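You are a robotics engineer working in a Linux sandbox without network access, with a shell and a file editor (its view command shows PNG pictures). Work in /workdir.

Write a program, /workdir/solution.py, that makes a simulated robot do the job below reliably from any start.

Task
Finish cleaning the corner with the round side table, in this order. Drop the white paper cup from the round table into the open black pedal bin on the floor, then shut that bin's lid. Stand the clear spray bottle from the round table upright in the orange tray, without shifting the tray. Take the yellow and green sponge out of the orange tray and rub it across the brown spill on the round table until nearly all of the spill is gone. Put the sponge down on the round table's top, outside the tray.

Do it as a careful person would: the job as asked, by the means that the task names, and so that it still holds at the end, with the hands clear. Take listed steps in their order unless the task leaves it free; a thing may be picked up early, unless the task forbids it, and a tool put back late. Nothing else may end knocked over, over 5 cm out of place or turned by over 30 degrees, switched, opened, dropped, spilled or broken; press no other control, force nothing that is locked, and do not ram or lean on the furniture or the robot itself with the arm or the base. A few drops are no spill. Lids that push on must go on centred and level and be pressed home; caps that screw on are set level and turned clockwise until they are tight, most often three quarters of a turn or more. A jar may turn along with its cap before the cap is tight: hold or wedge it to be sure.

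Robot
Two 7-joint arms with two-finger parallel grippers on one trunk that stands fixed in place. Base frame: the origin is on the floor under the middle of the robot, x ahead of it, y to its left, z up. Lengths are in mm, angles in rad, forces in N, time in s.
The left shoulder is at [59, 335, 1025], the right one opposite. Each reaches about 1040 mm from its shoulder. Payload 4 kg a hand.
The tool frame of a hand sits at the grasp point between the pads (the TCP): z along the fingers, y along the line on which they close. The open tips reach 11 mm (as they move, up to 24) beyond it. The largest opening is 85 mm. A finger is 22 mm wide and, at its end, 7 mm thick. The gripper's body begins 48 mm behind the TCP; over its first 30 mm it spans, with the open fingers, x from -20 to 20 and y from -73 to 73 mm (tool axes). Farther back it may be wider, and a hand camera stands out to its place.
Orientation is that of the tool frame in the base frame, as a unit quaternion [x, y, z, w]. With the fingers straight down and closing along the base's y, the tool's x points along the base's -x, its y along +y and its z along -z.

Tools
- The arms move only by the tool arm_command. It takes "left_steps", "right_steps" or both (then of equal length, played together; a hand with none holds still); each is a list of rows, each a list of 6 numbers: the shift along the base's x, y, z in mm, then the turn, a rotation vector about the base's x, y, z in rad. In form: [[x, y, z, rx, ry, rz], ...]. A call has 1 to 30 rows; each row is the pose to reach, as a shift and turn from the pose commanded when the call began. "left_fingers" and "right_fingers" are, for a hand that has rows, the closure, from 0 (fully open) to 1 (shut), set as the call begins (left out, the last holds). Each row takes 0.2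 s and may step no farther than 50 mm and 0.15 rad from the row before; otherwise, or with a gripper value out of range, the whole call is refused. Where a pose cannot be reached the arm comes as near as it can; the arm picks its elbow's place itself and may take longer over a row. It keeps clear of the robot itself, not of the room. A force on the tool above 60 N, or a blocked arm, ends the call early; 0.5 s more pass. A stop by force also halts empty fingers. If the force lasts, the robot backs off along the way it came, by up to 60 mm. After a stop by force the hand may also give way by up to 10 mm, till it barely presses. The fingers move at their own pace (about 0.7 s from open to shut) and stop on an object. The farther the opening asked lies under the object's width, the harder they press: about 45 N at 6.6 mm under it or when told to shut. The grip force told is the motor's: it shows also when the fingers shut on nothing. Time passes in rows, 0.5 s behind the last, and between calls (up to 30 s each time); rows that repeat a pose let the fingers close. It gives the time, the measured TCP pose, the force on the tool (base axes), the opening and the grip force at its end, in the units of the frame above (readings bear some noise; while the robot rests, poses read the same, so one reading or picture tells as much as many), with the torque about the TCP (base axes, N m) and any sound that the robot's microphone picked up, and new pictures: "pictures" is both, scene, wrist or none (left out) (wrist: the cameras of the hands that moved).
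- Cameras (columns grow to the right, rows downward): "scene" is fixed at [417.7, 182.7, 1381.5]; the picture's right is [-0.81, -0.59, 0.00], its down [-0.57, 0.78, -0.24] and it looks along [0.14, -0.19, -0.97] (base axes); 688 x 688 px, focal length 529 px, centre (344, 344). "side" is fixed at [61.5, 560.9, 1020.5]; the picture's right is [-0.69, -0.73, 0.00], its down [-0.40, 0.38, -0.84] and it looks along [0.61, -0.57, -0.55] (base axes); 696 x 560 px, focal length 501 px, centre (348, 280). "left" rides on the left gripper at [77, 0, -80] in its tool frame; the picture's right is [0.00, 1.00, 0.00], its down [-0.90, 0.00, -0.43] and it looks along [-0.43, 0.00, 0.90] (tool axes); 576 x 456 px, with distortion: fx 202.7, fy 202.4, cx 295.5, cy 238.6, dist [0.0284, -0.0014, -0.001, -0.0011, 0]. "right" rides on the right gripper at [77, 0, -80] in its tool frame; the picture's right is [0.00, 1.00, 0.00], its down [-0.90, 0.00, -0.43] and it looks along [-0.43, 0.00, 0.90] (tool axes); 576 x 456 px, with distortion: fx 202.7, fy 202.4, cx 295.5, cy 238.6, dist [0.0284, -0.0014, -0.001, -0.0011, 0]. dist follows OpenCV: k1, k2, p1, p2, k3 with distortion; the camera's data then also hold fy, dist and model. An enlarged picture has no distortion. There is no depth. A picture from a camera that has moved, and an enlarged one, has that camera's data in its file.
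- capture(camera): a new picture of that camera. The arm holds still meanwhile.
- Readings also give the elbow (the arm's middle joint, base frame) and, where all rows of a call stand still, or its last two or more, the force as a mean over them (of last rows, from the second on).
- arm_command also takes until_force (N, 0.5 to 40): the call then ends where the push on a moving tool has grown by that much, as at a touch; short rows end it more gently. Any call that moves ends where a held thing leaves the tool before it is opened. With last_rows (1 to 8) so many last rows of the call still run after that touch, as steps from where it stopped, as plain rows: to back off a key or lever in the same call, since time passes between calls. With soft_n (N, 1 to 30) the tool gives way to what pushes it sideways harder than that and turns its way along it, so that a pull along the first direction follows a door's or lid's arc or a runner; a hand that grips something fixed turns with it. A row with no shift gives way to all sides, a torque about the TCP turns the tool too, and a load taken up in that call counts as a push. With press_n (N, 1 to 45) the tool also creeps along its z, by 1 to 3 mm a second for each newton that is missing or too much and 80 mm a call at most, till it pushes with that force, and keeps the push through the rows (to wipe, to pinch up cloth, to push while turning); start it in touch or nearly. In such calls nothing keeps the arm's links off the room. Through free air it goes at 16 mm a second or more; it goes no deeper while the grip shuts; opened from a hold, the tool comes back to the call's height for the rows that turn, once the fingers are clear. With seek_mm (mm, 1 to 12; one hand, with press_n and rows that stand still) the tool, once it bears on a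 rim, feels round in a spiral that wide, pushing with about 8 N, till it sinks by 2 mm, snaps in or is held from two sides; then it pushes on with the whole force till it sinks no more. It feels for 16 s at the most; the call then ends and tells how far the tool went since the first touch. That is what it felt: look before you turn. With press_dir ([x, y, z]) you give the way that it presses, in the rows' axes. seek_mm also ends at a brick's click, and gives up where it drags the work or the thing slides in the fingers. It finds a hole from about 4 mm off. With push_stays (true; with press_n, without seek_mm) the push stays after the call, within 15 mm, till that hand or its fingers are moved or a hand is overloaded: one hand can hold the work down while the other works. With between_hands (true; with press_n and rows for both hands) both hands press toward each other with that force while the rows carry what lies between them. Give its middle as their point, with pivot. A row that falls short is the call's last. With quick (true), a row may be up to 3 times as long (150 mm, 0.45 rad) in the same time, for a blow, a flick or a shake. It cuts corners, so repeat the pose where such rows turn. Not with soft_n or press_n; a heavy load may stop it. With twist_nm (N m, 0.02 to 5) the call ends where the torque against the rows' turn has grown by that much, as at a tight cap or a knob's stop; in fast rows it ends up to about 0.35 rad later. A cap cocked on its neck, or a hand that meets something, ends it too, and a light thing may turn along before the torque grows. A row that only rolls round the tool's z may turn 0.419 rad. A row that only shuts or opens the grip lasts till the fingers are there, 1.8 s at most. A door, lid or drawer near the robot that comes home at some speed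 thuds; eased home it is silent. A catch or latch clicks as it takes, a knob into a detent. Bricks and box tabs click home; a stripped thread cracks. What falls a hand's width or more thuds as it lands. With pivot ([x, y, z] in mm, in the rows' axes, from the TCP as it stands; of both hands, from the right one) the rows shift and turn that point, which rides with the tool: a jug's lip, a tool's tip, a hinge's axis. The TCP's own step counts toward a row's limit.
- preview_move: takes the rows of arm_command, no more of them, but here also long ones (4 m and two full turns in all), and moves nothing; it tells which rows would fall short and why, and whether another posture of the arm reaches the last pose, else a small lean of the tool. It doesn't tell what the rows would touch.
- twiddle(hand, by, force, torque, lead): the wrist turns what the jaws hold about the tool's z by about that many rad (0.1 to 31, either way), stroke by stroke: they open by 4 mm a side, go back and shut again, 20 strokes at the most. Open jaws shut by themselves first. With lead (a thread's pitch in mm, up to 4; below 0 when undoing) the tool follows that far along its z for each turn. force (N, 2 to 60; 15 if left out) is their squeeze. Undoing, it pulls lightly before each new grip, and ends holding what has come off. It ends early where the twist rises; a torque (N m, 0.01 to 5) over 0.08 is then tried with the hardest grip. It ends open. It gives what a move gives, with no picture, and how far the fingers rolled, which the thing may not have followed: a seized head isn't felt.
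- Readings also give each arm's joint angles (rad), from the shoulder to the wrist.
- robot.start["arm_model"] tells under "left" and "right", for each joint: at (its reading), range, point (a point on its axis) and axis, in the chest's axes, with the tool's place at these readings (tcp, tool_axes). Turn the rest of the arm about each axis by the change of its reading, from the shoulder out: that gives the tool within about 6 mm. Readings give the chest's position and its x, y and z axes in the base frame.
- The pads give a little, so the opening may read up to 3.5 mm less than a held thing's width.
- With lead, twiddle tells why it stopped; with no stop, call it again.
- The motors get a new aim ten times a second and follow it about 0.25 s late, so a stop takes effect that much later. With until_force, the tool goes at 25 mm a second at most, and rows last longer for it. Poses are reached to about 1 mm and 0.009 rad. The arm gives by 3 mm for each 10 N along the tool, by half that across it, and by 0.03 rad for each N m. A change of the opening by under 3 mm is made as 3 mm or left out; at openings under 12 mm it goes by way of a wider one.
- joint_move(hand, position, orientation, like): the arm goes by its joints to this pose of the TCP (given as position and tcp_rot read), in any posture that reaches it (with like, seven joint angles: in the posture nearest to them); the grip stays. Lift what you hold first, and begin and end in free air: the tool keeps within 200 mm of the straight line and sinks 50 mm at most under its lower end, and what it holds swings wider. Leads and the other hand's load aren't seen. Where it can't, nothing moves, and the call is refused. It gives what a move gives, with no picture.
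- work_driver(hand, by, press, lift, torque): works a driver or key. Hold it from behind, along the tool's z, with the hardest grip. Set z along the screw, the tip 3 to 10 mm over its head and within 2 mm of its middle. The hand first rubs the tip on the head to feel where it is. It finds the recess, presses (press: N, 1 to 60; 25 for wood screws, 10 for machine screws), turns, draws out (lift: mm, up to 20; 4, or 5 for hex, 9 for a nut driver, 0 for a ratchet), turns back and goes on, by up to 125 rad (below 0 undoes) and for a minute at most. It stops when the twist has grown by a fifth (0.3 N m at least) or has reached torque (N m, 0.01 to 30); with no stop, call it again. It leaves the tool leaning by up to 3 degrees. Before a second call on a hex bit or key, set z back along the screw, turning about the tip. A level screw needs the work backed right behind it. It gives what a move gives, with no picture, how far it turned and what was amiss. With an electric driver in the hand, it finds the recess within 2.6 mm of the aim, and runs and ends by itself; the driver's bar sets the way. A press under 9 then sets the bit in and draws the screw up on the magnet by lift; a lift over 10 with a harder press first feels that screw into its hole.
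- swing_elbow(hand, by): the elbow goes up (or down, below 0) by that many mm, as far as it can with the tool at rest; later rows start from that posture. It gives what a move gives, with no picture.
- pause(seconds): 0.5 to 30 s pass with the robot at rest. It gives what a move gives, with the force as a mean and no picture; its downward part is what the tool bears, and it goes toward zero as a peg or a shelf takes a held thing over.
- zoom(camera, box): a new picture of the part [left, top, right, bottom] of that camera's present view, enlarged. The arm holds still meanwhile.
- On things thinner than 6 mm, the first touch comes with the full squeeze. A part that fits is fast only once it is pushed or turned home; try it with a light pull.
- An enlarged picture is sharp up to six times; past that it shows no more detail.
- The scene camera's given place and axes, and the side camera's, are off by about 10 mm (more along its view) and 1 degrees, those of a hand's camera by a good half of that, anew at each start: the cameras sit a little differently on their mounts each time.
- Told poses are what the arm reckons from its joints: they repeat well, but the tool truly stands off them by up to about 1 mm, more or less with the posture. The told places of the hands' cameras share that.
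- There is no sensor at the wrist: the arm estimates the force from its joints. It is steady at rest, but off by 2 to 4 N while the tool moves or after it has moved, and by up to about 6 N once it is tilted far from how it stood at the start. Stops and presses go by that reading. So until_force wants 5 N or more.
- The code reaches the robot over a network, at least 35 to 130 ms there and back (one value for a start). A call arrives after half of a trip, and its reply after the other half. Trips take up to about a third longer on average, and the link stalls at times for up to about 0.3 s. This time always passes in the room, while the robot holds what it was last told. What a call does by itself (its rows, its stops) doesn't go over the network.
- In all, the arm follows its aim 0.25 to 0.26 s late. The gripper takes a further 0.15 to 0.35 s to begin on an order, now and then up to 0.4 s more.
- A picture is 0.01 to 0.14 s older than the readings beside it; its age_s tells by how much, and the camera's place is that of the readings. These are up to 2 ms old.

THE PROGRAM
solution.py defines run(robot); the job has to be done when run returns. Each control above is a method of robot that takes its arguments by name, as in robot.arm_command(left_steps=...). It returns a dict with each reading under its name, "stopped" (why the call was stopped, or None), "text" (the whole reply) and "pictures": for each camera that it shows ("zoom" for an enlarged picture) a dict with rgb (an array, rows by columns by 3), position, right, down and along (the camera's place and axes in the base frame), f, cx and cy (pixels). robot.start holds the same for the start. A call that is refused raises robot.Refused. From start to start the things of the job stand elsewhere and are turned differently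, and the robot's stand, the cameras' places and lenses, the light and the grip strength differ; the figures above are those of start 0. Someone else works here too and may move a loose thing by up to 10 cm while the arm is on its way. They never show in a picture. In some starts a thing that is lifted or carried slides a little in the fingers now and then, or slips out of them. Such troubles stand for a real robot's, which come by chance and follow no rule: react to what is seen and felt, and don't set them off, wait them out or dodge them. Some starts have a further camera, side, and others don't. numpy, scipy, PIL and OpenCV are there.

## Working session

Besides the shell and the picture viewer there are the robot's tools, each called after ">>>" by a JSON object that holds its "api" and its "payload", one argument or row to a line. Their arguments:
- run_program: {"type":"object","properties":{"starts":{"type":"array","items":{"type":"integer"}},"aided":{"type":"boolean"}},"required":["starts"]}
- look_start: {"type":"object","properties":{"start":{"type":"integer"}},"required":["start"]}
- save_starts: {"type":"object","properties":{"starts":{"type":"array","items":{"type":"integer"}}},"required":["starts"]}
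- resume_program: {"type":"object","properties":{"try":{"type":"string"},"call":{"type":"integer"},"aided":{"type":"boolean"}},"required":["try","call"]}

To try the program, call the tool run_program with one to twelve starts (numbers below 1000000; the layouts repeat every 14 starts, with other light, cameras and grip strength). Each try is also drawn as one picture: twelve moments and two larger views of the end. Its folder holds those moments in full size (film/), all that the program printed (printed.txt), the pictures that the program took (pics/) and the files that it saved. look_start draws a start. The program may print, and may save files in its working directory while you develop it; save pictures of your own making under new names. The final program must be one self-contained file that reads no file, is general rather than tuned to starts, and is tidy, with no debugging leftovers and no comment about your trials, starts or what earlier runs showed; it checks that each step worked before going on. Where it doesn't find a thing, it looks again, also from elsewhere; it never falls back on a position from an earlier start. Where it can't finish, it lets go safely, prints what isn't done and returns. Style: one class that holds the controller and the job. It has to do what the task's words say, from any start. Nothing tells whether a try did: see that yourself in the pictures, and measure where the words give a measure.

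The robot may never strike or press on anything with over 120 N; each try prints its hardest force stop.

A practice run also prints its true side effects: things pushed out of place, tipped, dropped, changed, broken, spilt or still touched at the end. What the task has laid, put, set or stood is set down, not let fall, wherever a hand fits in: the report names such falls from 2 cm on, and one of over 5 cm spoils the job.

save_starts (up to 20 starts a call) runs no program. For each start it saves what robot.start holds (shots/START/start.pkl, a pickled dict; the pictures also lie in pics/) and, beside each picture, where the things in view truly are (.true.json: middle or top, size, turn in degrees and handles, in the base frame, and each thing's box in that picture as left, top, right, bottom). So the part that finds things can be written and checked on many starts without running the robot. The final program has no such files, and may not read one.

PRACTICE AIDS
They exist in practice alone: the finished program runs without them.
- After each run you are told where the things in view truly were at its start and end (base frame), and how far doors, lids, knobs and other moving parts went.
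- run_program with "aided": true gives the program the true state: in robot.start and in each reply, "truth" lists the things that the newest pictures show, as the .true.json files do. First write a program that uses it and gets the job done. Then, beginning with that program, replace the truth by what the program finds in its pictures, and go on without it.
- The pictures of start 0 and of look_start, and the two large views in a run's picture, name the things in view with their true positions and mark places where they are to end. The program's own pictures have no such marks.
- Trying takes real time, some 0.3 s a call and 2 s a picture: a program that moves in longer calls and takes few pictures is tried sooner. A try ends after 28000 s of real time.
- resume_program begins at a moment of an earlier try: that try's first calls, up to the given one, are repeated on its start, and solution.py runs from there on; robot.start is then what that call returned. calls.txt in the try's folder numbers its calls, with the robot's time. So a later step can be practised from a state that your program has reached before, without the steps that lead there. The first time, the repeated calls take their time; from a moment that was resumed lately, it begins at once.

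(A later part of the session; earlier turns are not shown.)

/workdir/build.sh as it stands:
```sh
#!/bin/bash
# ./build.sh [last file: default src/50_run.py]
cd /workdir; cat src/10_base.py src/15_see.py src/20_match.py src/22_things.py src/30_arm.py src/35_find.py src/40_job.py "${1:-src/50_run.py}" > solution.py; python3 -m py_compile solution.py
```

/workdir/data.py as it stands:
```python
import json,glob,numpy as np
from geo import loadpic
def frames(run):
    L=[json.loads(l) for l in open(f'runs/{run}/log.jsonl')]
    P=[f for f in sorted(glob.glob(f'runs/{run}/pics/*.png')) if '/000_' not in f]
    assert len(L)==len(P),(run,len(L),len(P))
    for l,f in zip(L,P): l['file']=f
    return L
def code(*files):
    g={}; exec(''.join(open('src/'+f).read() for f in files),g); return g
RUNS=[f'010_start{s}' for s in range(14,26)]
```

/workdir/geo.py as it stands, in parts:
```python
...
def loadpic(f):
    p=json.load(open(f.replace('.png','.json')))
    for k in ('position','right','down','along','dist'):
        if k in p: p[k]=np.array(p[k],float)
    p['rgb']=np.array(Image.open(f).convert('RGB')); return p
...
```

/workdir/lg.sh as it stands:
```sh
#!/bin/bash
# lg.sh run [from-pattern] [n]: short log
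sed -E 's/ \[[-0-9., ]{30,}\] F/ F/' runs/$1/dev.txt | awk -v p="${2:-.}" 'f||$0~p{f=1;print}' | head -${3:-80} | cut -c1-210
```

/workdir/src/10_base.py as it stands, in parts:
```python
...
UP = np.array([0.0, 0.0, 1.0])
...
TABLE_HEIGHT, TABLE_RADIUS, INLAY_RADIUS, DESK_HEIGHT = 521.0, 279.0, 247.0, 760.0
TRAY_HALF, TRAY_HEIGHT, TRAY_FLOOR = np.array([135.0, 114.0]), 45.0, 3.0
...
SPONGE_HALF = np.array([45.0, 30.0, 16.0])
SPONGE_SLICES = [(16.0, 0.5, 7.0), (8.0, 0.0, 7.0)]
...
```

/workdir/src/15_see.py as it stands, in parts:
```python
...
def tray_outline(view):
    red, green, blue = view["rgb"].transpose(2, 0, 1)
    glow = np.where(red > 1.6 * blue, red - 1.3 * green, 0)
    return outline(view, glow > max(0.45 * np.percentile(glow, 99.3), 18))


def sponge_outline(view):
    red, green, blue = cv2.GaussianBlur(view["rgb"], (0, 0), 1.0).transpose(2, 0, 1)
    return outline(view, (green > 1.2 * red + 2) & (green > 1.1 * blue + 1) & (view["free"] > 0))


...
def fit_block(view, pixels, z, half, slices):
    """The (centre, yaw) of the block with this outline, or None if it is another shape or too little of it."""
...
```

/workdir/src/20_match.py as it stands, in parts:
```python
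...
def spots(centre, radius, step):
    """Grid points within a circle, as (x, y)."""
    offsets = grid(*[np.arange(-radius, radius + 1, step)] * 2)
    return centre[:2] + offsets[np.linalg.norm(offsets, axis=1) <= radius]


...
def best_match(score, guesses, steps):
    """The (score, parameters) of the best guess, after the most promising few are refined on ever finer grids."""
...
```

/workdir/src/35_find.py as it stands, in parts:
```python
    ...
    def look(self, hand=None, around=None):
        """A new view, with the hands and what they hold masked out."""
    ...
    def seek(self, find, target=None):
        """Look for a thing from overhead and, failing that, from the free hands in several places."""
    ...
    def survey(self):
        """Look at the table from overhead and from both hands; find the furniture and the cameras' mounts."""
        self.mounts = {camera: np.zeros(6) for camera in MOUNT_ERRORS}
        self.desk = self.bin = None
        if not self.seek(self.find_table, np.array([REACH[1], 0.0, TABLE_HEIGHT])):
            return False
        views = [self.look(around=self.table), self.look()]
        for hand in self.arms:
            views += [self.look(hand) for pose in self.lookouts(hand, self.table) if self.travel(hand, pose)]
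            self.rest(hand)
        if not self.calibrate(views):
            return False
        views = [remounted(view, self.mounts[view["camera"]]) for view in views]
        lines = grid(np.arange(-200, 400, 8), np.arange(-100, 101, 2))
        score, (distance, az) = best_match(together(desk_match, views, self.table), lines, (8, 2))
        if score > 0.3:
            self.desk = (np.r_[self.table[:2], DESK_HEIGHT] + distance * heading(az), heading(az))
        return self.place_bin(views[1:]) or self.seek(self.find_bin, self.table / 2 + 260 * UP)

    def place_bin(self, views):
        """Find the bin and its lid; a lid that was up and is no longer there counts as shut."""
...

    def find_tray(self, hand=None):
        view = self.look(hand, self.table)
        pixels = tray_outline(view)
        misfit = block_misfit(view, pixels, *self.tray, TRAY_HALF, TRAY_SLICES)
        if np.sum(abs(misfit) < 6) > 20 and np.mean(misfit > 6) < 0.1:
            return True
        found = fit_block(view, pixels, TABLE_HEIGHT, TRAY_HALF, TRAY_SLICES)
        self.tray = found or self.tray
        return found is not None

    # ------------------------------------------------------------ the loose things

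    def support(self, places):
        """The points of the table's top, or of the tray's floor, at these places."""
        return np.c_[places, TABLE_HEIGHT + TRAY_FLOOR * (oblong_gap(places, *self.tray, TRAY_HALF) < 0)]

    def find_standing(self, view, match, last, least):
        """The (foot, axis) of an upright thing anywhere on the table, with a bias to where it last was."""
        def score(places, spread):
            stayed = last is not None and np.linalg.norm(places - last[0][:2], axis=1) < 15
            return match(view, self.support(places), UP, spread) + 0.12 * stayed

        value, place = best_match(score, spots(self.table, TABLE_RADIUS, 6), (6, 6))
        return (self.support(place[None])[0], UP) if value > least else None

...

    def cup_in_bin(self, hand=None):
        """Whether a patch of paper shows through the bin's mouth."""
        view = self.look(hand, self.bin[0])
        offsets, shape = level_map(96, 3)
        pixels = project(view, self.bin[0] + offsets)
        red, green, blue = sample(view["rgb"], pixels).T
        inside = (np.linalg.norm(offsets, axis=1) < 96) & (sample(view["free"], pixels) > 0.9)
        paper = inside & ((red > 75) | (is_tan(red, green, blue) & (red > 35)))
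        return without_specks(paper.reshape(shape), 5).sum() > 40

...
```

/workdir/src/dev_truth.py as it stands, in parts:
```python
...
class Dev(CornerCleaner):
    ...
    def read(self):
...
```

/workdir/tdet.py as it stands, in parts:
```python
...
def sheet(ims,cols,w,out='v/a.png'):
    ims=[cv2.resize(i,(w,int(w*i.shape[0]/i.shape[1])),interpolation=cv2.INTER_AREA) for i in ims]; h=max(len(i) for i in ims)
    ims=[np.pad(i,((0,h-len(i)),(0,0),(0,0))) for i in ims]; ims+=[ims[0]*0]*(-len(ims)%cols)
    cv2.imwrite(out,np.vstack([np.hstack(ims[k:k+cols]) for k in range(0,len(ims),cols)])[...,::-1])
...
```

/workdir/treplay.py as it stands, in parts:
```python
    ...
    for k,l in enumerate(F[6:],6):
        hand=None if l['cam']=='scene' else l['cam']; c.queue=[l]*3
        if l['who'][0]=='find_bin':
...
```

```bash
cd /workdir; python3 - <<'E'
s=open('src/35_find.py').read()
s=s.replace('''    def find_tray(self, hand=None):
        view = self.look(hand, self.table)
        pixels = tray_outline(view)
''','''    def place_tray(self, view):
        """Whether the view shows the tray; its place is fitted anew if it has moved."""
        pixels = tray_outline(view)
''')
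s=s.replace('''        self.tray = found or self.tray
        return found is not None
''','''        self.tray = found or self.tray
        return found is not None

    def find_tray(self, hand=None):
        return self.place_tray(self.look(hand, self.table))
''')
a=s.index('    def find_standing'); b=s.index('    def cup_in_bin')
s=s[:a]+'''    def standing(self, view, match, last, least):
        """The (foot, axis) of an upright thing anywhere on the table, with a bias to where it last was."""
        def score(places, spread):
            stayed = last is not None and np.linalg.norm(places - last[0][:2], axis=1) < 15
            return match(view, self.support(places), UP, spread) + 0.13 * stayed

        value, place = best_match(score, spots(self.table, TABLE_RADIUS, 6), (6, 6))
        return (self.support(place[None])[0], UP) if value > least else None

    def cup_in(self, view):
        return self.standing(view, cup_match, self.cup, 0.82)

    def bottle_in(self, view):
        return self.standing(view, bottle_match, self.bottle, 0.65)

    def sponge_in(self, view):
        middle = TABLE_HEIGHT + TRAY_FLOOR / 2 + SPONGE_HALF[2]
        found = fit_block(view, sponge_outline(view), middle, SPONGE_HALF[:2], SPONGE_SLICES)
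        return found and (self.support(found[0][None, :2])[0] + SPONGE_HALF[2] * UP, found[1])

    def find_loose(self, wanted, hand):
        """Look for one loose thing, and note on the way if another known one has been moved."""
        view = self.look(hand, self.table)
        self.place_tray(view)
        seen = False
        for name, locate in (("cup", self.cup_in), ("bottle", self.bottle_in), ("sponge", self.sponge_in)):
            last = getattr(self, name)
            found = locate(view) if name == wanted or last is not None else None
            if found is not None and (name == wanted or np.linalg.norm(found[0] - last[0]) > 25):
                setattr(self, name, found)
                seen |= name == wanted
        return seen

    def find_cup(self, hand=None):
        return self.find_loose("cup", hand)

    def find_bottle(self, hand=None):
        return self.find_loose("bottle", hand)

    def find_sponge(self, hand=None):
        return self.find_loose("sponge", hand)

'''+s[b:]
s=s.replace('''        return self.place_bin(views[1:]) or self.seek(self.find_bin, self.table / 2 + 260 * UP)
''','''        if not (self.place_bin(views[1:]) or self.seek(self.find_bin, self.table / 2 + 260 * UP)):
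            return False
        self.cup, self.bottle, self.sponge = (next(filter(None, map(locate, views)), None)
                                              for locate in (self.cup_in, self.bottle_in, self.sponge_in))
        return True
''')
s=s.replace("self.desk = self.bin = None","self.desk = self.bin = self.cup = self.bottle = self.sponge = None")
open('src/35_find.py','w').write(s)
E
sed -i 's/; c.queue=\[l\]\*3/; c.queue=[l]*3; c.sponge=c.sponge/' treplay.py; python3 treplay.py | cut -c1-220; ./build.sh src/dev_log.py
```

```text
14 True 1.9 table [-0.9  0.2] desk 45.7 edge 0.5 | binr:1 1 96 -10 bins:1 2 98 0 cup 1 oncup 0 binl:1 2 98 1 cup 1 bins:1 2 0 -305 oncup 0 tray 1 spill 1 1934 spill 1 230 empty 0
15 True 1.8 table [-1.1  1. ] desk 45.4 edge 1.6 | binr:1 4 96 -8 bins:1 2 98 2 cup 1 oncup 0 binl:1 2 98 2 cup 1 bins:1 2 0 -306 oncup 0 tray 1 spill 1 1910 spill 1 320 empty 0
16 True 1.8 table [ 0.3 -1.5] desk 47.3 edge 1.4 | binr:1 1 98 -3 bins:1 5 98 1 cup 1 oncup 0 binl:1 2 98 0 cup 1 bins:1 2 0 -306 oncup 0 tray 1 spill 1 2447 spill 1 367 empty 0
17 True 1.8 table [ 0.8 -1. ] desk 46.5 edge 0.9 | binr:1 2 96 -10 bins:1 3 98 -2 cup 1 oncup 0 binl:1 3 97 -2 cup 1 bins:1 3 0 -306 oncup 0 tray 1 spill 1 1981 spill 1 161 empty 0
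18 True 2.2 table [ 2.4 -1.2] desk 48.5 edge 3.8 | binr:1 3 97 -1 bins:1 6 98 3 cup 1 oncup 0 binl:1 1 98 1 cup 1 bins:1 1 0 -305 oncup 0 tray 1 spill 1 1896 spill 1 244 empty 0
19 True 2.0 table [0.9 1.4] desk 46.1 edge -3.2 | binr:1 2 96 -10 bins:1 1 98 -3 cup 1 oncup 0 binl:1 3 97 -3 cup 1 bins:1 3 0 -306 oncup 0 tray 1 spill 1 1990 spill 1 198 empty 0
20 True 1.9 table [1.2 1.1] desk 46.9 edge 3.1 | binr:1 4 95 -9 bins:1 2 98 2 cup 1 oncup 0 binl:1 2 98 2 cup 1 bins:1 2 0 -304 oncup 0 tray 1 spill 1 1870 spill 1 135 empty 0
21 True 1.9 table [-1.1  0.1] desk 45.9 edge 1.7 | binr:1 1 98 1 bins:1 1 97 -2 cup 1 oncup 0 binl:1 1 98 -0 cup 1 bins:1 1 0 -307 oncup 0 tray 1 spill 1 1972 spill 1 259 empty 0
22 True 1.9 table [-1.1 -0.3] desk 45.1 edge -1.3 | MISS 16 find_cup bins:1 4 98 -3 cup 0 oncup 0 binl:1 0 97 -3 cup 0 bins:1 0 0 -306 oncup 0 tray 1 spill 1 1936 spill 1 210 empty 0
23 True 2.0 table [ 0.9 -1.4] desk 46.8 edge -2.3 | binr:1 2 98 -2 bins:1 6 98 -3 cup 1 oncup 0 binl:1 1 97 -4 cup 1 bins:1 1 0 -307 oncup 0 tray 1 spill 1 1946 spill 1 253 empty 0
24 True 2.0 table [1.8 0. ] desk 48.1 edge 2.8 | binr:1 4 95 -11 bins:1 7 97 -1 cup 1 oncup 0 binl:1 4 97 -3 cup 1 bins:1 4 0 -303 oncup 0 tray 1 spill 1 1921 spill 1 288 empty 0
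25 True 1.9 table [0.1 1.1] desk 45.3 edge 0.0 | binr:1 3 95 -9 bins:1 2 99 0 cup 1 oncup 0 binl:1 1 97 -3 cup 1 bins:1 1 0 -306 oncup 0 tray 1 spill 1 1966 spill 1 261 empty 0
```

>>> {"api": "run_program", "payload": {
  "starts": [28,30,36,39]
}}

```text
start 28: the program ran to its end; ended at 250 s after 152 calls; force stops 0; side effects: none; picture: runs/014_start28/film.png
truly, at the start (base frame, mm): used paper cup middle [580.0, -124.0, 556.0], turned -56.0 degrees; inner pail middle [536.0, 225.0, 173.0], turned -42.0 degrees; floor bin lid middle [653.0, 355.0, 427.0], turned to 98.0 degrees (shut 0.0, open 98.0); spray bottle middle [672.0, -332.0, 593.0], turned -45.0 degrees; orange tray top [800.0, -36.0, 524.0], turned -57.0 degrees; sponge middle [767.0, 14.0, 540.0]; round side table top [675.0, -220.0, 521.0], turned -45.0 degrees; clear spray bottle trigger middle [653.0, -313.0, 672.0], turned to -0.0 degrees (shut 0.0, open 20.0); spray head middle [666.0, -326.0, 618.0], turned -45.0 degrees; plastic tray middle [800.0, -36.0, 543.0], turned -57.0 degrees
truly, at the end (base frame, mm): used paper cup middle [567.0, 199.0, 79.0], turned 36.0 degrees; inner pail middle [536.0, 225.0, 173.0], turned -42.0 degrees; floor bin lid middle [549.0, 240.0, 331.0], turned to -0.0 degrees (shut 0.0, open 98.0); spray bottle middle [880.0, -69.0, 596.0], turned -18.0 degrees; orange tray top [800.0, -36.0, 524.0], turned -57.0 degrees; sponge middle [672.0, -210.0, 537.0]; round side table top [675.0, -220.0, 521.0], turned -45.0 degrees
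truly, parts that move: floor bin lid turns from 0 (shut) to 98 (open) degrees: 98 at the start, -0 to 98 on the way, -0 at the end; clear spray bottle trigger turns from 0 (shut) to 20 (open) degrees: -0 at the start, -0 to -0 on the way, -0 at the end; floor bin pail handle turns from 0 (shut) to 180 (open) degrees: -0 at the start, -0 to -0 on the way, -0 at the end; floor bin pedal turns from 0 (shut) to 10 (open) degrees: -0 at the start, -0 to -0 on the way, -0 at the end
The corner is clean.

start 30: the program ran to its end; ended at 252 s after 148 calls; force stops 0; side effects: none; picture: runs/014_start30/film.png
truly, at the start (base frame, mm): used paper cup middle [772.0, -243.0, 556.0], turned -127.0 degrees; inner pail middle [571.0, 260.0, 173.0], turned -42.0 degrees; floor bin lid middle [688.0, 390.0, 427.0], turned to 98.0 degrees (shut 0.0, open 98.0); spray bottle middle [707.0, -297.0, 593.0], turned -45.0 degrees; orange tray top [835.0, -1.0, 524.0], turned -57.0 degrees; sponge middle [802.0, 50.0, 540.0]; round side table top [710.0, -185.0, 521.0], turned -45.0 degrees; clear spray bottle trigger middle [688.0, -278.0, 672.0], turned to -0.0 degrees (shut 0.0, open 20.0); spray head middle [701.0, -291.0, 618.0], turned -45.0 degrees
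truly, at the end (base frame, mm): used paper cup middle [531.0, 244.0, 79.0], turned -78.0 degrees; inner pail middle [571.0, 260.0, 173.0], turned -42.0 degrees; floor bin lid middle [585.0, 275.0, 331.0], turned to -0.0 degrees (shut 0.0, open 98.0); spray bottle middle [834.0, -85.0, 596.0], turned -26.0 degrees; orange tray top [835.0, -1.0, 524.0], turned -57.0 degrees; sponge middle [708.0, -176.0, 537.0]; round side table top [710.0, -185.0, 521.0], turned -45.0 degrees
truly, parts that move: floor bin lid turns from 0 (shut) to 98 (open) degrees: 98 at the start, -0 to 98 on the way, -0 at the end; clear spray bottle trigger turns from 0 (shut) to 20 (open) degrees: -0 at the start, -0 to -0 on the way, -0 at the end; floor bin pail handle turns from 0 (shut) to 180 (open) degrees: -0 at the start, -0 to -0 on the way, -0 at the end; floor bin pedal turns from 0 (shut) to 10 (open) degrees: -0 at the start, -0 to -0 on the way, -0 at the end
The corner is clean.

start 36: the program ran to its end; ended at 243 s after 147 calls; force stops 0; side effects: none; picture: runs/014_start36/film.png
truly, at the start (base frame, mm): used paper cup middle [619.0, -90.0, 556.0], turned -32.0 degrees; inner pail middle [571.0, 260.0, 173.0], turned -42.0 degrees; floor bin lid middle [688.0, 390.0, 427.0], turned to 98.0 degrees (shut 0.0, open 98.0); spray bottle middle [707.0, -297.0, 593.0], turned -45.0 degrees; orange tray top [835.0, 0.0, 524.0], turned -57.0 degrees; sponge middle [802.0, 50.0, 540.0]; round side table top [710.0, -185.0, 521.0], turned -45.0 degrees; clear spray bottle trigger middle [689.0, -278.0, 672.0], turned to -0.0 degrees (shut 0.0, open 20.0); spray head middle [701.0, -291.0, 618.0], turned -45.0 degrees; plastic tray middle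 [835.0, 0.0, 543.0], turned -57.0 degrees
truly, at the end (base frame, mm): used paper cup middle [601.0, 293.0, 79.0], turned -38.0 degrees; inner pail middle [571.0, 260.0, 173.0], turned -42.0 degrees; floor bin lid middle [584.0, 275.0, 331.0], turned to -0.0 degrees (shut 0.0, open 98.0); spray bottle middle [912.0, -33.0, 596.0], turned -26.0 degrees; orange tray top [835.0, 0.0, 524.0], turned -57.0 degrees; sponge middle [705.0, -176.0, 537.0]; round side table top [710.0, -185.0, 521.0], turned -45.0 degrees
truly, parts that move: floor bin lid turns from 0 (shut) to 98 (open) degrees: 98 at the start, -0 to 98 on the way, -0 at the end; clear spray bottle trigger turns from 0 (shut) to 20 (open) degrees: -0 at the start, -0 to -0 on the way, -0 at the end; floor bin pail handle turns from 0 (shut) to 180 (open) degrees: -0 at the start, -0 to -0 on the way, -0 at the end; floor bin pedal turns from 0 (shut) to 10 (open) degrees: -0 at the start, -0 to -0 on the way, -0 at the end
The corner is clean.

start 39: the program ran to its end; ended at 247 s after 149 calls; force stops 0; side effects: none; picture: runs/014_start39/film.png
truly, at the start (base frame, mm): used paper cup middle [547.0, -155.0, 556.0], turned 61.0 degrees; inner pail middle [501.0, 190.0, 173.0], turned -42.0 degrees; floor bin lid middle [617.0, 320.0, 427.0], turned to 98.0 degrees (shut 0.0, open 98.0); spray bottle middle [637.0, -367.0, 593.0], turned -45.0 degrees; orange tray top [764.0, -71.0, 524.0], turned -57.0 degrees; sponge middle [732.0, -21.0, 540.0]; round side table top [639.0, -256.0, 521.0], turned -45.0 degrees; spray head middle [631.0, -361.0, 618.0], turned -45.0 degrees; clear spray bottle trigger middle [618.0, -349.0, 672.0], turned to -0.0 degrees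 (shut 0.0, open 20.0); plastic tray middle [764.0, -71.0, 543.0], turned -57.0 degrees; round side table middle [777.0, -203.0, 261.0], turned -45.0 degrees
truly, at the end (base frame, mm): used paper cup middle [541.0, 206.0, 80.0], turned 126.0 degrees; inner pail middle [501.0, 190.0, 173.0], turned -42.0 degrees; floor bin lid middle [514.0, 204.0, 331.0], turned to -0.0 degrees (shut 0.0, open 98.0); spray bottle middle [840.0, -106.0, 596.0], turned -23.0 degrees; orange tray top [764.0, -71.0, 524.0], turned -57.0 degrees; sponge middle [635.0, -248.0, 537.0]; round side table top [639.0, -256.0, 521.0], turned -45.0 degrees
truly, parts that move: floor bin lid turns from 0 (shut) to 98 (open) degrees: 98 at the start, -0 to 98 on the way, -0 at the end; clear spray bottle trigger turns from 0 (shut) to 20 (open) degrees: -0 at the start, -0 to -0 on the way, -0 at the end; floor bin pail handle turns from 0 (shut) to 180 (open) degrees: -0 at the start, -0 to -0 on the way, -0 at the end; floor bin pedal turns from 0 (shut) to 10 (open) degrees: -0 at the start, -0 to -0 on the way, -0 at the end
The corner is clean.
```

```bash
cd /workdir; cp solution.py old/sol_014.py; cat > an.py <<'E'
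"""anomalies of the runs with a prefix + sheet of spill before/after and end"""
import sys,glob,re,json,numpy as np
from data import frames
from geo import loadpic
import tdet
ims=[]
for d in sorted(glob.glob(f'runs/{sys.argv[1]}_start*')):
    run=d.split('/')[1]; out=[]; last={}
    for l in open(d+'/dev.txt'):
        w=l.split()
        if l.startswith('STEP') and 'True' not in l: out.append('FAIL:'+w[1])
        elif l.startswith('TRAVEL') and 'held thing' not in l: out.append('travel:'+w[2]+(' force' if 'force' in l else ''))
        elif l.startswith('   '):
            if w[2]!='True': out.append('miss:'+w[0]+'/'+w[1])
            elif w[0]=='find_spill': out.append('spill'+''.join(w[3:]))
            elif w[0] in('find_cup','find_bottle','find_sponge','find_tray','find_bin'):
                p=np.array([float(x) for x in re.findall(r'-?\d+\.\d',l)[:2]])
                if w[0] in last and np.linalg.norm(p-last[w[0]])>12: out.append(f'MOVED:{w[0][5:]} {np.linalg.norm(p-last[w[0]]):.0f}')
                last[w[0]]=p
        elif l[0] in 'lr':
            if 'grip/let_go' in l: last={k:v for k,v in last.items() if k in('find_tray','find_bin')}
            if 'held thing left' in l: out.append(f'slip@{w[1]}(w{re.search(r" w ([0-9.]+ [0-9.]+)",l).group(1)})')
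            elif 'stopped' in l and not w[3].startswith('lower'): out.append(f'stop@{w[1]}:{w[3]}')
            if 'heard' in l and 'let_go/bin_the_cup' not in l and 'ease_lid' not in l: out.append(f'heard@{w[1]}:{w[3]}')
            if re.search('fall short|fell short|could not',l): out.append(f'short@{w[1]}:{w[3]}')
            F=np.array(eval(re.search(r' F (\[.*?\])',l).group(1)))
            if np.linalg.norm(F)>14: out.append(f'F{np.linalg.norm(F):.0f}@{w[1]}:{w[3].split("/")[0]}')
    print(run[4:],'; '.join(out))
    try:
        F=frames(run); L=[l for l in F if l['who'][0]=='find_spill']
        for l in (L[0],L[-1],F[-1]): ims.append(loadpic(l['file'])['rgb'][:456 if l['cam']!='scene' else None])
    except Exception as e: print('  no sheet',e)
tdet.sheet(ims,9 if len(ims)>12 else 6,210 if len(ims)>12 else 310)
E
python3 an.py 014
```

```text
start28 spill[1958,1958]; spill[0,1958]
start30 slip@63.0(w58.7 0.7); spill[1907,1907]; spill[0,1907]
start36 spill[1938,1938]; spill[0,1938]
start39 slip@71.0(w58.7 0.8); spill[1925,1925]; spill[0,1925]
```

View /workdir/v/a.png

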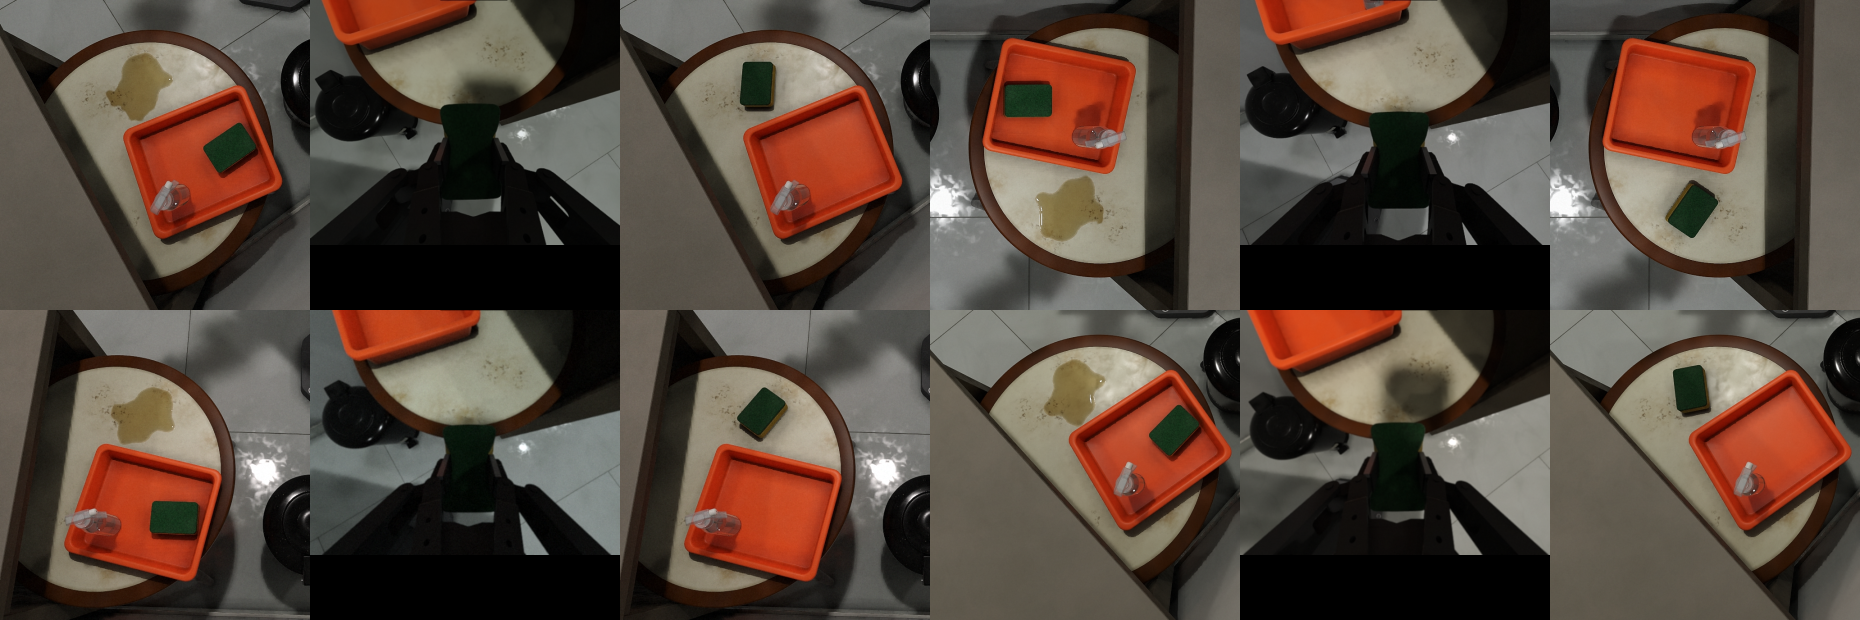

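>>> {"api": "run_program", "payload": {
  "starts": [100,101,102,103,104,105,106,107,108,109,110,111]
}}

```text
start 100: the program ran to its end; ended at 287 s after 190 calls; force stops 0; side effects: none; picture: runs/015_start100/film.png
truly, at the start (base frame, mm): used paper cup middle [772.0, -243.0, 556.0], turned -127.0 degrees; inner pail middle [571.0, 260.0, 173.0], turned -42.0 degrees; floor bin lid middle [688.0, 390.0, 427.0], turned to 98.0 degrees (shut 0.0, open 98.0); spray bottle middle [707.0, -297.0, 593.0], turned -45.0 degrees; orange tray top [835.0, 0.0, 524.0], turned -57.0 degrees; sponge middle [802.0, 50.0, 540.0]; round side table top [710.0, -185.0, 521.0], turned -45.0 degrees; spray head middle [701.0, -291.0, 618.0], turned -45.0 degrees; clear spray bottle trigger middle [689.0, -278.0, 672.0], turned to -0.0 degrees (shut 0.0, open 20.0); plastic tray middle [835.0, 0.0, 543.0], turned -57.0 degrees
truly, at the end (base frame, mm): used paper cup middle [833.0, -318.0, 556.0], turned -120.0 degrees; inner pail middle [571.0, 260.0, 173.0], turned -42.0 degrees; floor bin lid middle [584.0, 275.0, 331.0], turned to -0.0 degrees (shut 0.0, open 98.0); spray bottle middle [833.0, -87.0, 596.0], turned -27.0 degrees; orange tray top [835.0, 0.0, 524.0], turned -57.0 degrees; sponge middle [708.0, -176.0, 537.0]; round side table top [710.0, -185.0, 521.0], turned -45.0 degrees
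truly, parts that move: floor bin lid turns from 0 (shut) to 98 (open) degrees: 98 at the start, -0 to 98 on the way, -0 at the end; clear spray bottle trigger turns from 0 (shut) to 20 (open) degrees: -0 at the start, -0 to -0 on the way, -0 at the end; floor bin pail handle turns from 0 (shut) to 180 (open) degrees: -0 at the start, -0 to -0 on the way, -0 at the end; floor bin pedal turns from 0 (shut) to 10 (open) degrees: -0 at the start, -0 to -0 on the way, -0 at the end
Not done: dropping the cup into the bin

start 101: the program ran to its end; ended at 241 s after 147 calls; force stops 0; side effects: none; picture: runs/015_start101/film.png
truly, at the start (base frame, mm): used paper cup middle [625.0, -78.0, 556.0], turned -8.0 degrees; inner pail middle [571.0, 260.0, 173.0], turned -42.0 degrees; floor bin lid middle [688.0, 390.0, 427.0], turned to 98.0 degrees (shut 0.0, open 98.0); spray bottle middle [707.0, -297.0, 593.0], turned -45.0 degrees; orange tray top [835.0, 0.0, 524.0], turned -57.0 degrees; sponge middle [802.0, 50.0, 540.0]; round side table top [710.0, -185.0, 521.0], turned -45.0 degrees; clear spray bottle trigger middle [689.0, -278.0, 672.0], turned to -0.0 degrees (shut 0.0, open 20.0); spray head middle [701.0, -291.0, 618.0], turned -45.0 degrees
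truly, at the end (base frame, mm): used paper cup middle [597.0, 293.0, 94.0], turned 7.0 degrees; inner pail middle [571.0, 260.0, 173.0], turned -42.0 degrees; floor bin lid middle [584.0, 275.0, 331.0], turned to -0.0 degrees (shut 0.0, open 98.0); spray bottle middle [914.0, -31.0, 596.0], turned -15.0 degrees; orange tray top [835.0, 0.0, 524.0], turned -57.0 degrees; sponge middle [708.0, -175.0, 537.0]; round side table top [710.0, -185.0, 521.0], turned -45.0 degrees
truly, parts that move: floor bin lid turns from 0 (shut) to 98 (open) degrees: 98 at the start, -0 to 98 on the way, -0 at the end; clear spray bottle trigger turns from 0 (shut) to 20 (open) degrees: -0 at the start, -0 to -0 on the way, -0 at the end; floor bin pail handle turns from 0 (shut) to 180 (open) degrees: -0 at the start, -0 to -0 on the way, -0 at the end; floor bin pedal turns from 0 (shut) to 10 (open) degrees: -0 at the start, -0 to -0 on the way, -0 at the end
The corner is clean.

start 102: the program ran to its end; ended at 228 s after 146 calls; force stops 0; side effects: none; picture: runs/015_start102/film.png
truly, at the start (base frame, mm): used paper cup middle [653.0, -96.0, 556.0], turned -41.0 degrees; inner pail middle [607.0, 225.0, 173.0], turned -42.0 degrees; floor bin lid middle [723.0, 355.0, 427.0], turned to 98.0 degrees (shut 0.0, open 98.0); spray bottle middle [743.0, -332.0, 593.0], turned -45.0 degrees; orange tray top [870.0, -36.0, 524.0], turned -57.0 degrees; sponge middle [838.0, 15.0, 540.0]; round side table top [745.0, -220.0, 521.0], turned -45.0 degrees; clear spray bottle trigger middle [724.0, -313.0, 672.0], turned to -0.0 degrees (shut 0.0, open 20.0); spray head middle [737.0, -326.0, 618.0], turned -45.0 degrees; plastic tray middle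 [870.0, -36.0, 543.0], turned -57.0 degrees
truly, at the end (base frame, mm): used paper cup middle [624.0, 266.0, 79.0], turned -28.0 degrees; inner pail middle [607.0, 225.0, 173.0], turned -42.0 degrees; floor bin lid middle [620.0, 240.0, 331.0], turned to -0.0 degrees (shut 0.0, open 98.0); spray bottle middle [871.0, -123.0, 596.0], turned -19.0 degrees; orange tray top [871.0, -36.0, 524.0], turned -57.0 degrees; sponge middle [743.0, -210.0, 537.0]; round side table top [745.0, -220.0, 521.0], turned -45.0 degrees
truly, parts that move: floor bin lid turns from 0 (shut) to 98 (open) degrees: 98 at the start, -0 to 98 on the way, -0 at the end; clear spray bottle trigger turns from 0 (shut) to 20 (open) degrees: -0 at the start, -0 to -0 on the way, -0 at the end; floor bin pail handle turns from 0 (shut) to 180 (open) degrees: -0 at the start, -0 to -0 on the way, -0 at the end; floor bin pedal turns from 0 (shut) to 10 (open) degrees: -0 at the start, -0 to -0 on the way, -0 at the end
The corner is clean.

start 103: the program ran to its end; ended at 234 s after 147 calls; force stops 0; side effects: none; picture: runs/015_start103/film.png
truly, at the start (base frame, mm): used paper cup middle [547.0, -155.0, 556.0], turned -146.0 degrees; inner pail middle [501.0, 190.0, 173.0], turned -42.0 degrees; floor bin lid middle [617.0, 319.0, 427.0], turned to 98.0 degrees (shut 0.0, open 98.0); spray bottle middle [636.0, -368.0, 593.0], turned -45.0 degrees; orange tray top [764.0, -71.0, 524.0], turned -57.0 degrees; sponge middle [732.0, -21.0, 540.0]; round side table top [639.0, -256.0, 521.0], turned -45.0 degrees; spray head middle [630.0, -362.0, 618.0], turned -45.0 degrees; plastic tray middle [764.0, -71.0, 543.0], turned -57.0 degrees; round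 side table middle [777.0, -203.0, 261.0], turned -45.0 degrees
truly, at the end (base frame, mm): used paper cup middle [544.0, 184.0, 79.0], turned -108.0 degrees; inner pail middle [501.0, 190.0, 173.0], turned -42.0 degrees; floor bin lid middle [514.0, 204.0, 331.0], turned to -0.0 degrees (shut 0.0, open 98.0); spray bottle middle [763.0, -160.0, 596.0], turned -21.0 degrees; orange tray top [764.0, -71.0, 524.0], turned -57.0 degrees; sponge middle [636.0, -250.0, 537.0]; round side table top [639.0, -256.0, 521.0], turned -45.0 degrees
truly, parts that move: floor bin lid turns from 0 (shut) to 98 (open) degrees: 98 at the start, -0 to 98 on the way, -0 at the end; clear spray bottle trigger turns from 0 (shut) to 20 (open) degrees: -0 at the start, -0 to -0 on the way, -0 at the end; floor bin pail handle turns from 0 (shut) to 180 (open) degrees: -0 at the start, -0 to -0 on the way, -0 at the end; floor bin pedal turns from 0 (shut) to 10 (open) degrees: -0 at the start, -0 to -0 on the way, -0 at the end
The corner is clean.

start 104: the program ran to its end; ended at 248 s after 148 calls; force stops 0; side effects: none; picture: runs/015_start104/film.png
truly, at the start (base frame, mm): used paper cup middle [559.0, -95.0, 556.0], turned 17.0 degrees; inner pail middle [501.0, 260.0, 173.0], turned -42.0 degrees; floor bin lid middle [617.0, 390.0, 427.0], turned to 98.0 degrees (shut 0.0, open 98.0); spray bottle middle [637.0, -297.0, 593.0], turned -45.0 degrees; orange tray top [764.0, 0.0, 524.0], turned -57.0 degrees; sponge middle [732.0, 50.0, 540.0]; round side table top [639.0, -185.0, 521.0], turned -45.0 degrees; clear spray bottle trigger middle [618.0, -278.0, 672.0], turned to -0.0 degrees (shut 0.0, open 20.0); spray head middle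 [630.0, -291.0, 618.0], turned -45.0 degrees; plastic tray middle [764.0, 0.0, 543.0], turned -57.0 degrees
truly, at the end (base frame, mm): used paper cup middle [535.0, 277.0, 79.0], turned 95.0 degrees; inner pail middle [501.0, 260.0, 173.0], turned -42.0 degrees; floor bin lid middle [514.0, 275.0, 331.0], turned to -0.0 degrees (shut 0.0, open 98.0); spray bottle middle [844.0, -35.0, 596.0], turned -24.0 degrees; orange tray top [764.0, 0.0, 524.0], turned -57.0 degrees; sponge middle [636.0, -178.0, 537.0]; round side table top [639.0, -185.0, 521.0], turned -45.0 degrees
truly, parts that move: floor bin lid turns from 0 (shut) to 98 (open) degrees: 98 at the start, -0 to 98 on the way, -0 at the end; clear spray bottle trigger turns from 0 (shut) to 20 (open) degrees: -0 at the start, -0 to -0 on the way, -0 at the end; floor bin pail handle turns from 0 (shut) to 180 (open) degrees: -0 at the start, -0 to -0 on the way, -0 at the end; floor bin pedal turns from 0 (shut) to 10 (open) degrees: -0 at the start, -0 to -0 on the way, -0 at the end
The corner is clean.

start 105: the program ran to its end; ended at 243 s after 147 calls; force stops 0; side effects: none; picture: runs/015_start105/film.png
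truly, at the start (base frame, mm): used paper cup middle [589.0, -193.0, 556.0], turned 142.0 degrees; inner pail middle [536.0, 154.0, 173.0], turned -42.0 degrees; floor bin lid middle [653.0, 284.0, 427.0], turned to 98.0 degrees (shut 0.0, open 98.0); spray bottle middle [672.0, -403.0, 593.0], turned -45.0 degrees; orange tray top [800.0, -106.0, 524.0], turned -57.0 degrees; sponge middle [767.0, -56.0, 540.0]; round side table top [675.0, -291.0, 521.0], turned -45.0 degrees; clear spray bottle trigger middle [653.0, -384.0, 672.0], turned to -0.0 degrees (shut 0.0, open 20.0); spray head middle [666.0, -397.0, 618.0], turned -45.0 degrees; plastic tray middle [800.0, -106.0, 543.0], turned -57.0 degrees
truly, at the end (base frame, mm): used paper cup middle [574.0, 137.0, 80.0], turned -103.0 degrees; inner pail middle [536.0, 154.0, 173.0], turned -42.0 degrees; floor bin lid middle [549.0, 169.0, 331.0], turned to -0.0 degrees (shut 0.0, open 98.0); spray bottle middle [797.0, -190.0, 596.0], turned -33.0 degrees; orange tray top [800.0, -106.0, 524.0], turned -57.0 degrees; sponge middle [673.0, -282.0, 537.0]; round side table top [675.0, -291.0, 521.0], turned -45.0 degrees
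truly, parts that move: floor bin lid turns from 0 (shut) to 98 (open) degrees: 98 at the start, -0 to 98 on the way, -0 at the end; clear spray bottle trigger turns from 0 (shut) to 20 (open) degrees: -0 at the start, -0 to -0 on the way, -0 at the end; floor bin pail handle turns from 0 (shut) to 180 (open) degrees: -0 at the start, -0 to -0 on the way, -0 at the end; floor bin pedal turns from 0 (shut) to 10 (open) degrees: -0 at the start, -0 to -0 on the way, -0 at the end
The corner is clean.

start 106: the program ran to its end; ended at 244 s after 147 calls; force stops 0; side effects: none; picture: runs/015_start106/film.png
truly, at the start (base frame, mm): used paper cup middle [619.0, -90.0, 556.0], turned -32.0 degrees; inner pail middle [571.0, 260.0, 173.0], turned -42.0 degrees; floor bin lid middle [688.0, 390.0, 427.0], turned to 98.0 degrees (shut 0.0, open 98.0); spray bottle middle [707.0, -297.0, 593.0], turned -45.0 degrees; orange tray top [835.0, 0.0, 524.0], turned -57.0 degrees; sponge middle [802.0, 50.0, 540.0]; round side table top [710.0, -185.0, 521.0], turned -45.0 degrees; spray head middle [701.0, -291.0, 618.0], turned -45.0 degrees; plastic tray middle [835.0, 0.0, 543.0], turned -57.0 degrees
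truly, at the end (base frame, mm): used paper cup middle [598.0, 295.0, 79.0], turned -38.0 degrees; inner pail middle [571.0, 260.0, 173.0], turned -42.0 degrees; floor bin lid middle [584.0, 275.0, 331.0], turned to -0.0 degrees (shut 0.0, open 98.0); spray bottle middle [833.0, -86.0, 596.0], turned -18.0 degrees; orange tray top [835.0, 0.0, 524.0], turned -57.0 degrees; sponge middle [705.0, -175.0, 537.0]; round side table top [710.0, -185.0, 521.0], turned -45.0 degrees
truly, parts that move: floor bin lid turns from 0 (shut) to 98 (open) degrees: 98 at the start, -0 to 98 on the way, -0 at the end; clear spray bottle trigger turns from 0 (shut) to 20 (open) degrees: -0 at the start, -0 to -0 on the way, -0 at the end; floor bin pail handle turns from 0 (shut) to 180 (open) degrees: -0 at the start, -0 to -0 on the way, -0 at the end; floor bin pedal turns from 0 (shut) to 10 (open) degrees: -0 at the start, -0 to -0 on the way, -0 at the end
The corner is clean.

start 107: the program ran to its end; ended at 240 s after 152 calls; force stops 0; side effects: none; picture: runs/015_start107/film.png
truly, at the start (base frame, mm): used paper cup middle [571.0, -165.0, 556.0], turned 141.0 degrees; inner pail middle [536.0, 225.0, 173.0], turned -42.0 degrees; floor bin lid middle [653.0, 355.0, 427.0], turned to 98.0 degrees (shut 0.0, open 98.0); spray bottle middle [672.0, -332.0, 593.0], turned -45.0 degrees; orange tray top [800.0, -36.0, 524.0], turned -57.0 degrees; sponge middle [767.0, 14.0, 540.0]; round side table top [675.0, -220.0, 521.0], turned -45.0 degrees; clear spray bottle trigger middle [653.0, -313.0, 672.0], turned to -0.0 degrees (shut 0.0, open 20.0); spray head middle [666.0, -326.0, 618.0], turned -45.0 degrees
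truly, at the end (base frame, mm): used paper cup middle [569.0, 254.0, 79.0], turned 142.0 degrees; inner pail middle [536.0, 225.0, 173.0], turned -42.0 degrees; floor bin lid middle [549.0, 240.0, 331.0], turned to -0.0 degrees (shut 0.0, open 98.0); spray bottle middle [877.0, -69.0, 596.0], turned -17.0 degrees; orange tray top [800.0, -36.0, 524.0], turned -57.0 degrees; sponge middle [668.0, -213.0, 537.0]; round side table top [675.0, -220.0, 521.0], turned -45.0 degrees
truly, parts that move: floor bin lid turns from 0 (shut) to 98 (open) degrees: 98 at the start, -0 to 98 on the way, -0 at the end; clear spray bottle trigger turns from 0 (shut) to 20 (open) degrees: -0 at the start, -0 to -0 on the way, -0 at the end; floor bin pail handle turns from 0 (shut) to 180 (open) degrees: -0 at the start, -0 to -0 on the way, -0 at the end; floor bin pedal turns from 0 (shut) to 10 (open) degrees: -0 at the start, -0 to -0 on the way, -0 at the end
The corner is clean.

start 108: the program ran to its end; ended at 262 s after 158 calls; force stops 0; side effects: none; picture: runs/015_start108/film.png
truly, at the start (base frame, mm): used paper cup middle [550.0, -114.0, 556.0], turned -143.0 degrees; inner pail middle [501.0, 260.0, 173.0], turned -42.0 degrees; floor bin lid middle [617.0, 390.0, 427.0], turned to 98.0 degrees (shut 0.0, open 98.0); spray bottle middle [637.0, -297.0, 593.0], turned -45.0 degrees; orange tray top [764.0, 0.0, 524.0], turned -57.0 degrees; sponge middle [732.0, 50.0, 540.0]; round side table top [639.0, -185.0, 521.0], turned -45.0 degrees; clear spray bottle trigger middle [618.0, -278.0, 672.0], turned to -0.0 degrees (shut 0.0, open 20.0); spray head middle [630.0, -291.0, 618.0], turned -45.0 degrees; plastic tray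 middle [764.0, 0.0, 543.0], turned -57.0 degrees; round side table middle [777.0, -132.0, 261.0], turned -45.0 degrees
truly, at the end (base frame, mm): used paper cup middle [520.0, 301.0, 79.0], turned -50.0 degrees; inner pail middle [501.0, 260.0, 173.0], turned -42.0 degrees; floor bin lid middle [514.0, 275.0, 331.0], turned to -0.0 degrees (shut 0.0, open 98.0); spray bottle middle [843.0, -33.0, 596.0], turned -13.0 degrees; orange tray top [764.0, 0.0, 524.0], turned -57.0 degrees; sponge middle [624.0, -186.0, 537.0]; round side table top [639.0, -185.0, 521.0], turned -45.0 degrees
truly, parts that move: floor bin lid turns from 0 (shut) to 98 (open) degrees: 98 at the start, -0 to 98 on the way, -0 at the end; clear spray bottle trigger turns from 0 (shut) to 20 (open) degrees: -0 at the start, -0 to -0 on the way, -0 at the end; floor bin pail handle turns from 0 (shut) to 180 (open) degrees: -0 at the start, -0 to -0 on the way, -0 at the end; floor bin pedal turns from 0 (shut) to 10 (open) degrees: -0 at the start, -0 to -0 on the way, -0 at the end
The corner is clean.

start 109: the program ran to its end; ended at 239 s after 147 calls; force stops 0; side effects: none; picture: runs/015_start109/film.png
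truly, at the start (base frame, mm): used paper cup middle [547.0, -155.0, 556.0], turned 61.0 degrees; inner pail middle [501.0, 190.0, 173.0], turned -42.0 degrees; floor bin lid middle [617.0, 320.0, 427.0], turned to 98.0 degrees (shut 0.0, open 98.0); spray bottle middle [637.0, -367.0, 593.0], turned -45.0 degrees; orange tray top [764.0, -71.0, 524.0], turned -57.0 degrees; sponge middle [732.0, -21.0, 540.0]; round side table top [639.0, -256.0, 521.0], turned -45.0 degrees; clear spray bottle trigger middle [618.0, -349.0, 672.0], turned to -0.0 degrees (shut 0.0, open 20.0); spray head middle [631.0, -361.0, 618.0], turned -45.0 degrees; plastic tray middle [764.0, -71.0, 543.0], turned -57.0 degrees
truly, at the end (base frame, mm): used paper cup middle [523.0, 228.0, 79.0], turned 127.0 degrees; inner pail middle [501.0, 189.0, 173.0], turned -42.0 degrees; floor bin lid middle [514.0, 204.0, 331.0], turned to -0.0 degrees (shut 0.0, open 98.0); spray bottle middle [843.0, -104.0, 596.0], turned -20.0 degrees; orange tray top [764.0, -71.0, 524.0], turned -57.0 degrees; sponge middle [635.0, -247.0, 537.0]; round side table top [639.0, -256.0, 521.0], turned -45.0 degrees
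truly, parts that move: floor bin lid turns from 0 (shut) to 98 (open) degrees: 98 at the start, -0 to 98 on the way, -0 at the end; clear spray bottle trigger turns from 0 (shut) to 20 (open) degrees: -0 at the start, -0 to -0 on the way, -0 at the end; floor bin pail handle turns from 0 (shut) to 180 (open) degrees: -0 at the start, -0 to -0 on the way, -0 at the end; floor bin pedal turns from 0 (shut) to 10 (open) degrees: -0 at the start, -0 to -0 on the way, -0 at the end
The corner is clean.

start 110: the program ran to its end; ended at 260 s after 152 calls; force stops 0; side effects: none; picture: runs/015_start110/film.png
truly, at the start (base frame, mm): used paper cup middle [586.0, -189.0, 556.0], turned 71.0 degrees; inner pail middle [536.0, 154.0, 173.0], turned -42.0 degrees; floor bin lid middle [653.0, 284.0, 427.0], turned to 98.0 degrees (shut 0.0, open 98.0); spray bottle middle [672.0, -403.0, 593.0], turned -45.0 degrees; orange tray top [800.0, -106.0, 524.0], turned -57.0 degrees; sponge middle [767.0, -56.0, 540.0]; round side table top [675.0, -291.0, 521.0], turned -45.0 degrees; clear spray bottle trigger middle [653.0, -384.0, 672.0], turned to -0.0 degrees (shut 0.0, open 20.0); spray head middle [666.0, -397.0, 618.0], turned -45.0 degrees; plastic tray middle [800.0, -106.0, 543.0], turned -57.0 degrees
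truly, at the end (base frame, mm): used paper cup middle [554.0, 192.0, 79.0], turned 119.0 degrees; inner pail middle [536.0, 154.0, 173.0], turned -42.0 degrees; floor bin lid middle [549.0, 169.0, 331.0], turned to -0.0 degrees (shut 0.0, open 98.0); spray bottle middle [797.0, -191.0, 596.0], turned -29.0 degrees; orange tray top [800.0, -106.0, 524.0], turned -57.0 degrees; sponge middle [670.0, -283.0, 537.0]; round side table top [675.0, -291.0, 521.0], turned -45.0 degrees
truly, parts that move: floor bin lid turns from 0 (shut) to 98 (open) degrees: 98 at the start, -0 to 98 on the way, -0 at the end; clear spray bottle trigger turns from 0 (shut) to 20 (open) degrees: -0 at the start, -0 to -0 on the way, -0 at the end; floor bin pail handle turns from 0 (shut) to 180 (open) degrees: -0 at the start, -0 to -0 on the way, -0 at the end; floor bin pedal turns from 0 (shut) to 10 (open) degrees: -0 at the start, -0 to -0 on the way, -0 at the end
The corner is clean.

start 111: the program ran to its end; ended at 240 s after 146 calls; force stops 0; side effects: none; picture: runs/015_start111/film.png
truly, at the start (base frame, mm): used paper cup middle [618.0, -61.0, 556.0], turned -130.0 degrees; inner pail middle [571.0, 260.0, 173.0], turned -42.0 degrees; floor bin lid middle [688.0, 390.0, 427.0], turned to 98.0 degrees (shut 0.0, open 98.0); spray bottle middle [707.0, -297.0, 593.0], turned -45.0 degrees; orange tray top [835.0, 0.0, 524.0], turned -57.0 degrees; sponge middle [802.0, 50.0, 540.0]; round side table top [710.0, -185.0, 521.0], turned -45.0 degrees; clear spray bottle trigger middle [689.0, -278.0, 672.0], turned to -0.0 degrees (shut 0.0, open 20.0); spray head middle [701.0, -291.0, 618.0], turned -45.0 degrees; plastic tray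 middle [835.0, 0.0, 543.0], turned -57.0 degrees; round side table middle [848.0, -132.0, 261.0], turned -45.0 degrees
truly, at the end (base frame, mm): used paper cup middle [587.0, 297.0, 79.0], turned 153.0 degrees; inner pail middle [571.0, 260.0, 173.0], turned -42.0 degrees; floor bin lid middle [584.0, 275.0, 331.0], turned to -0.0 degrees (shut 0.0, open 98.0); spray bottle middle [912.0, -33.0, 596.0], turned -26.0 degrees; orange tray top [835.0, 0.0, 524.0], turned -57.0 degrees; sponge middle [706.0, -177.0, 537.0]; round side table top [710.0, -185.0, 521.0], turned -45.0 degrees
truly, parts that move: floor bin lid turns from 0 (shut) to 98 (open) degrees: 98 at the start, -0 to 98 on the way, -0 at the end; clear spray bottle trigger turns from 0 (shut) to 20 (open) degrees: -0 at the start, -0 to -0 on the way, -0 at the end; floor bin pail handle turns from 0 (shut) to 180 (open) degrees: -0 at the start, -0 to -0 on the way, -0 at the end; floor bin pedal turns from 0 (shut) to 10 (open) degrees: -0 at the start, -0 to -0 on the way, -0 at the end
The corner is clean.
```

```bash
cd /workdir; python3 an.py 015
```

```text
start100 miss:find_table/None; slip@65.2(w58.9 0.7); slip@68.2(w58.9 0.1); miss:cup_in_bin/None; miss:cup_in_bin/left; travel:left; miss:cup_in_bin/right; miss:cup_in_bin/right; miss:cup_in_bin/None; FAIL:bin_the_cup; MOVED:cup 98; FAIL:bin_the_cup; FAIL:bin_the_cup; FAIL:bin_the_cup; FAIL:bin_the_cup; spill[1927,1927]; spill[0,1927]
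start101 spill[1980,1980]; spill[0,1980]
start102 slip@58.4(w59.0 5.6); spill[1965,1965]; spill[0,1965]
start103 spill[1914,1914]; spill[0,1914]
start104 spill[1939,1939]; spill[9,1939]
start105 spill[1915,1915]; spill[0,1915]
start106 spill[1907,1907]; spill[0,1907]
start107 MOVED:cup 63; spill[1969,1969]; spill[0,1969]
start108 MOVED:cup 89; spill[2496,2496]; spill[0,2496]
start109 spill[1911,1911]; spill[0,1911]
start110 spill[1959,1959]; spill[0,1959]
start111 spill[1929,1929]; spill[0,1929]
```

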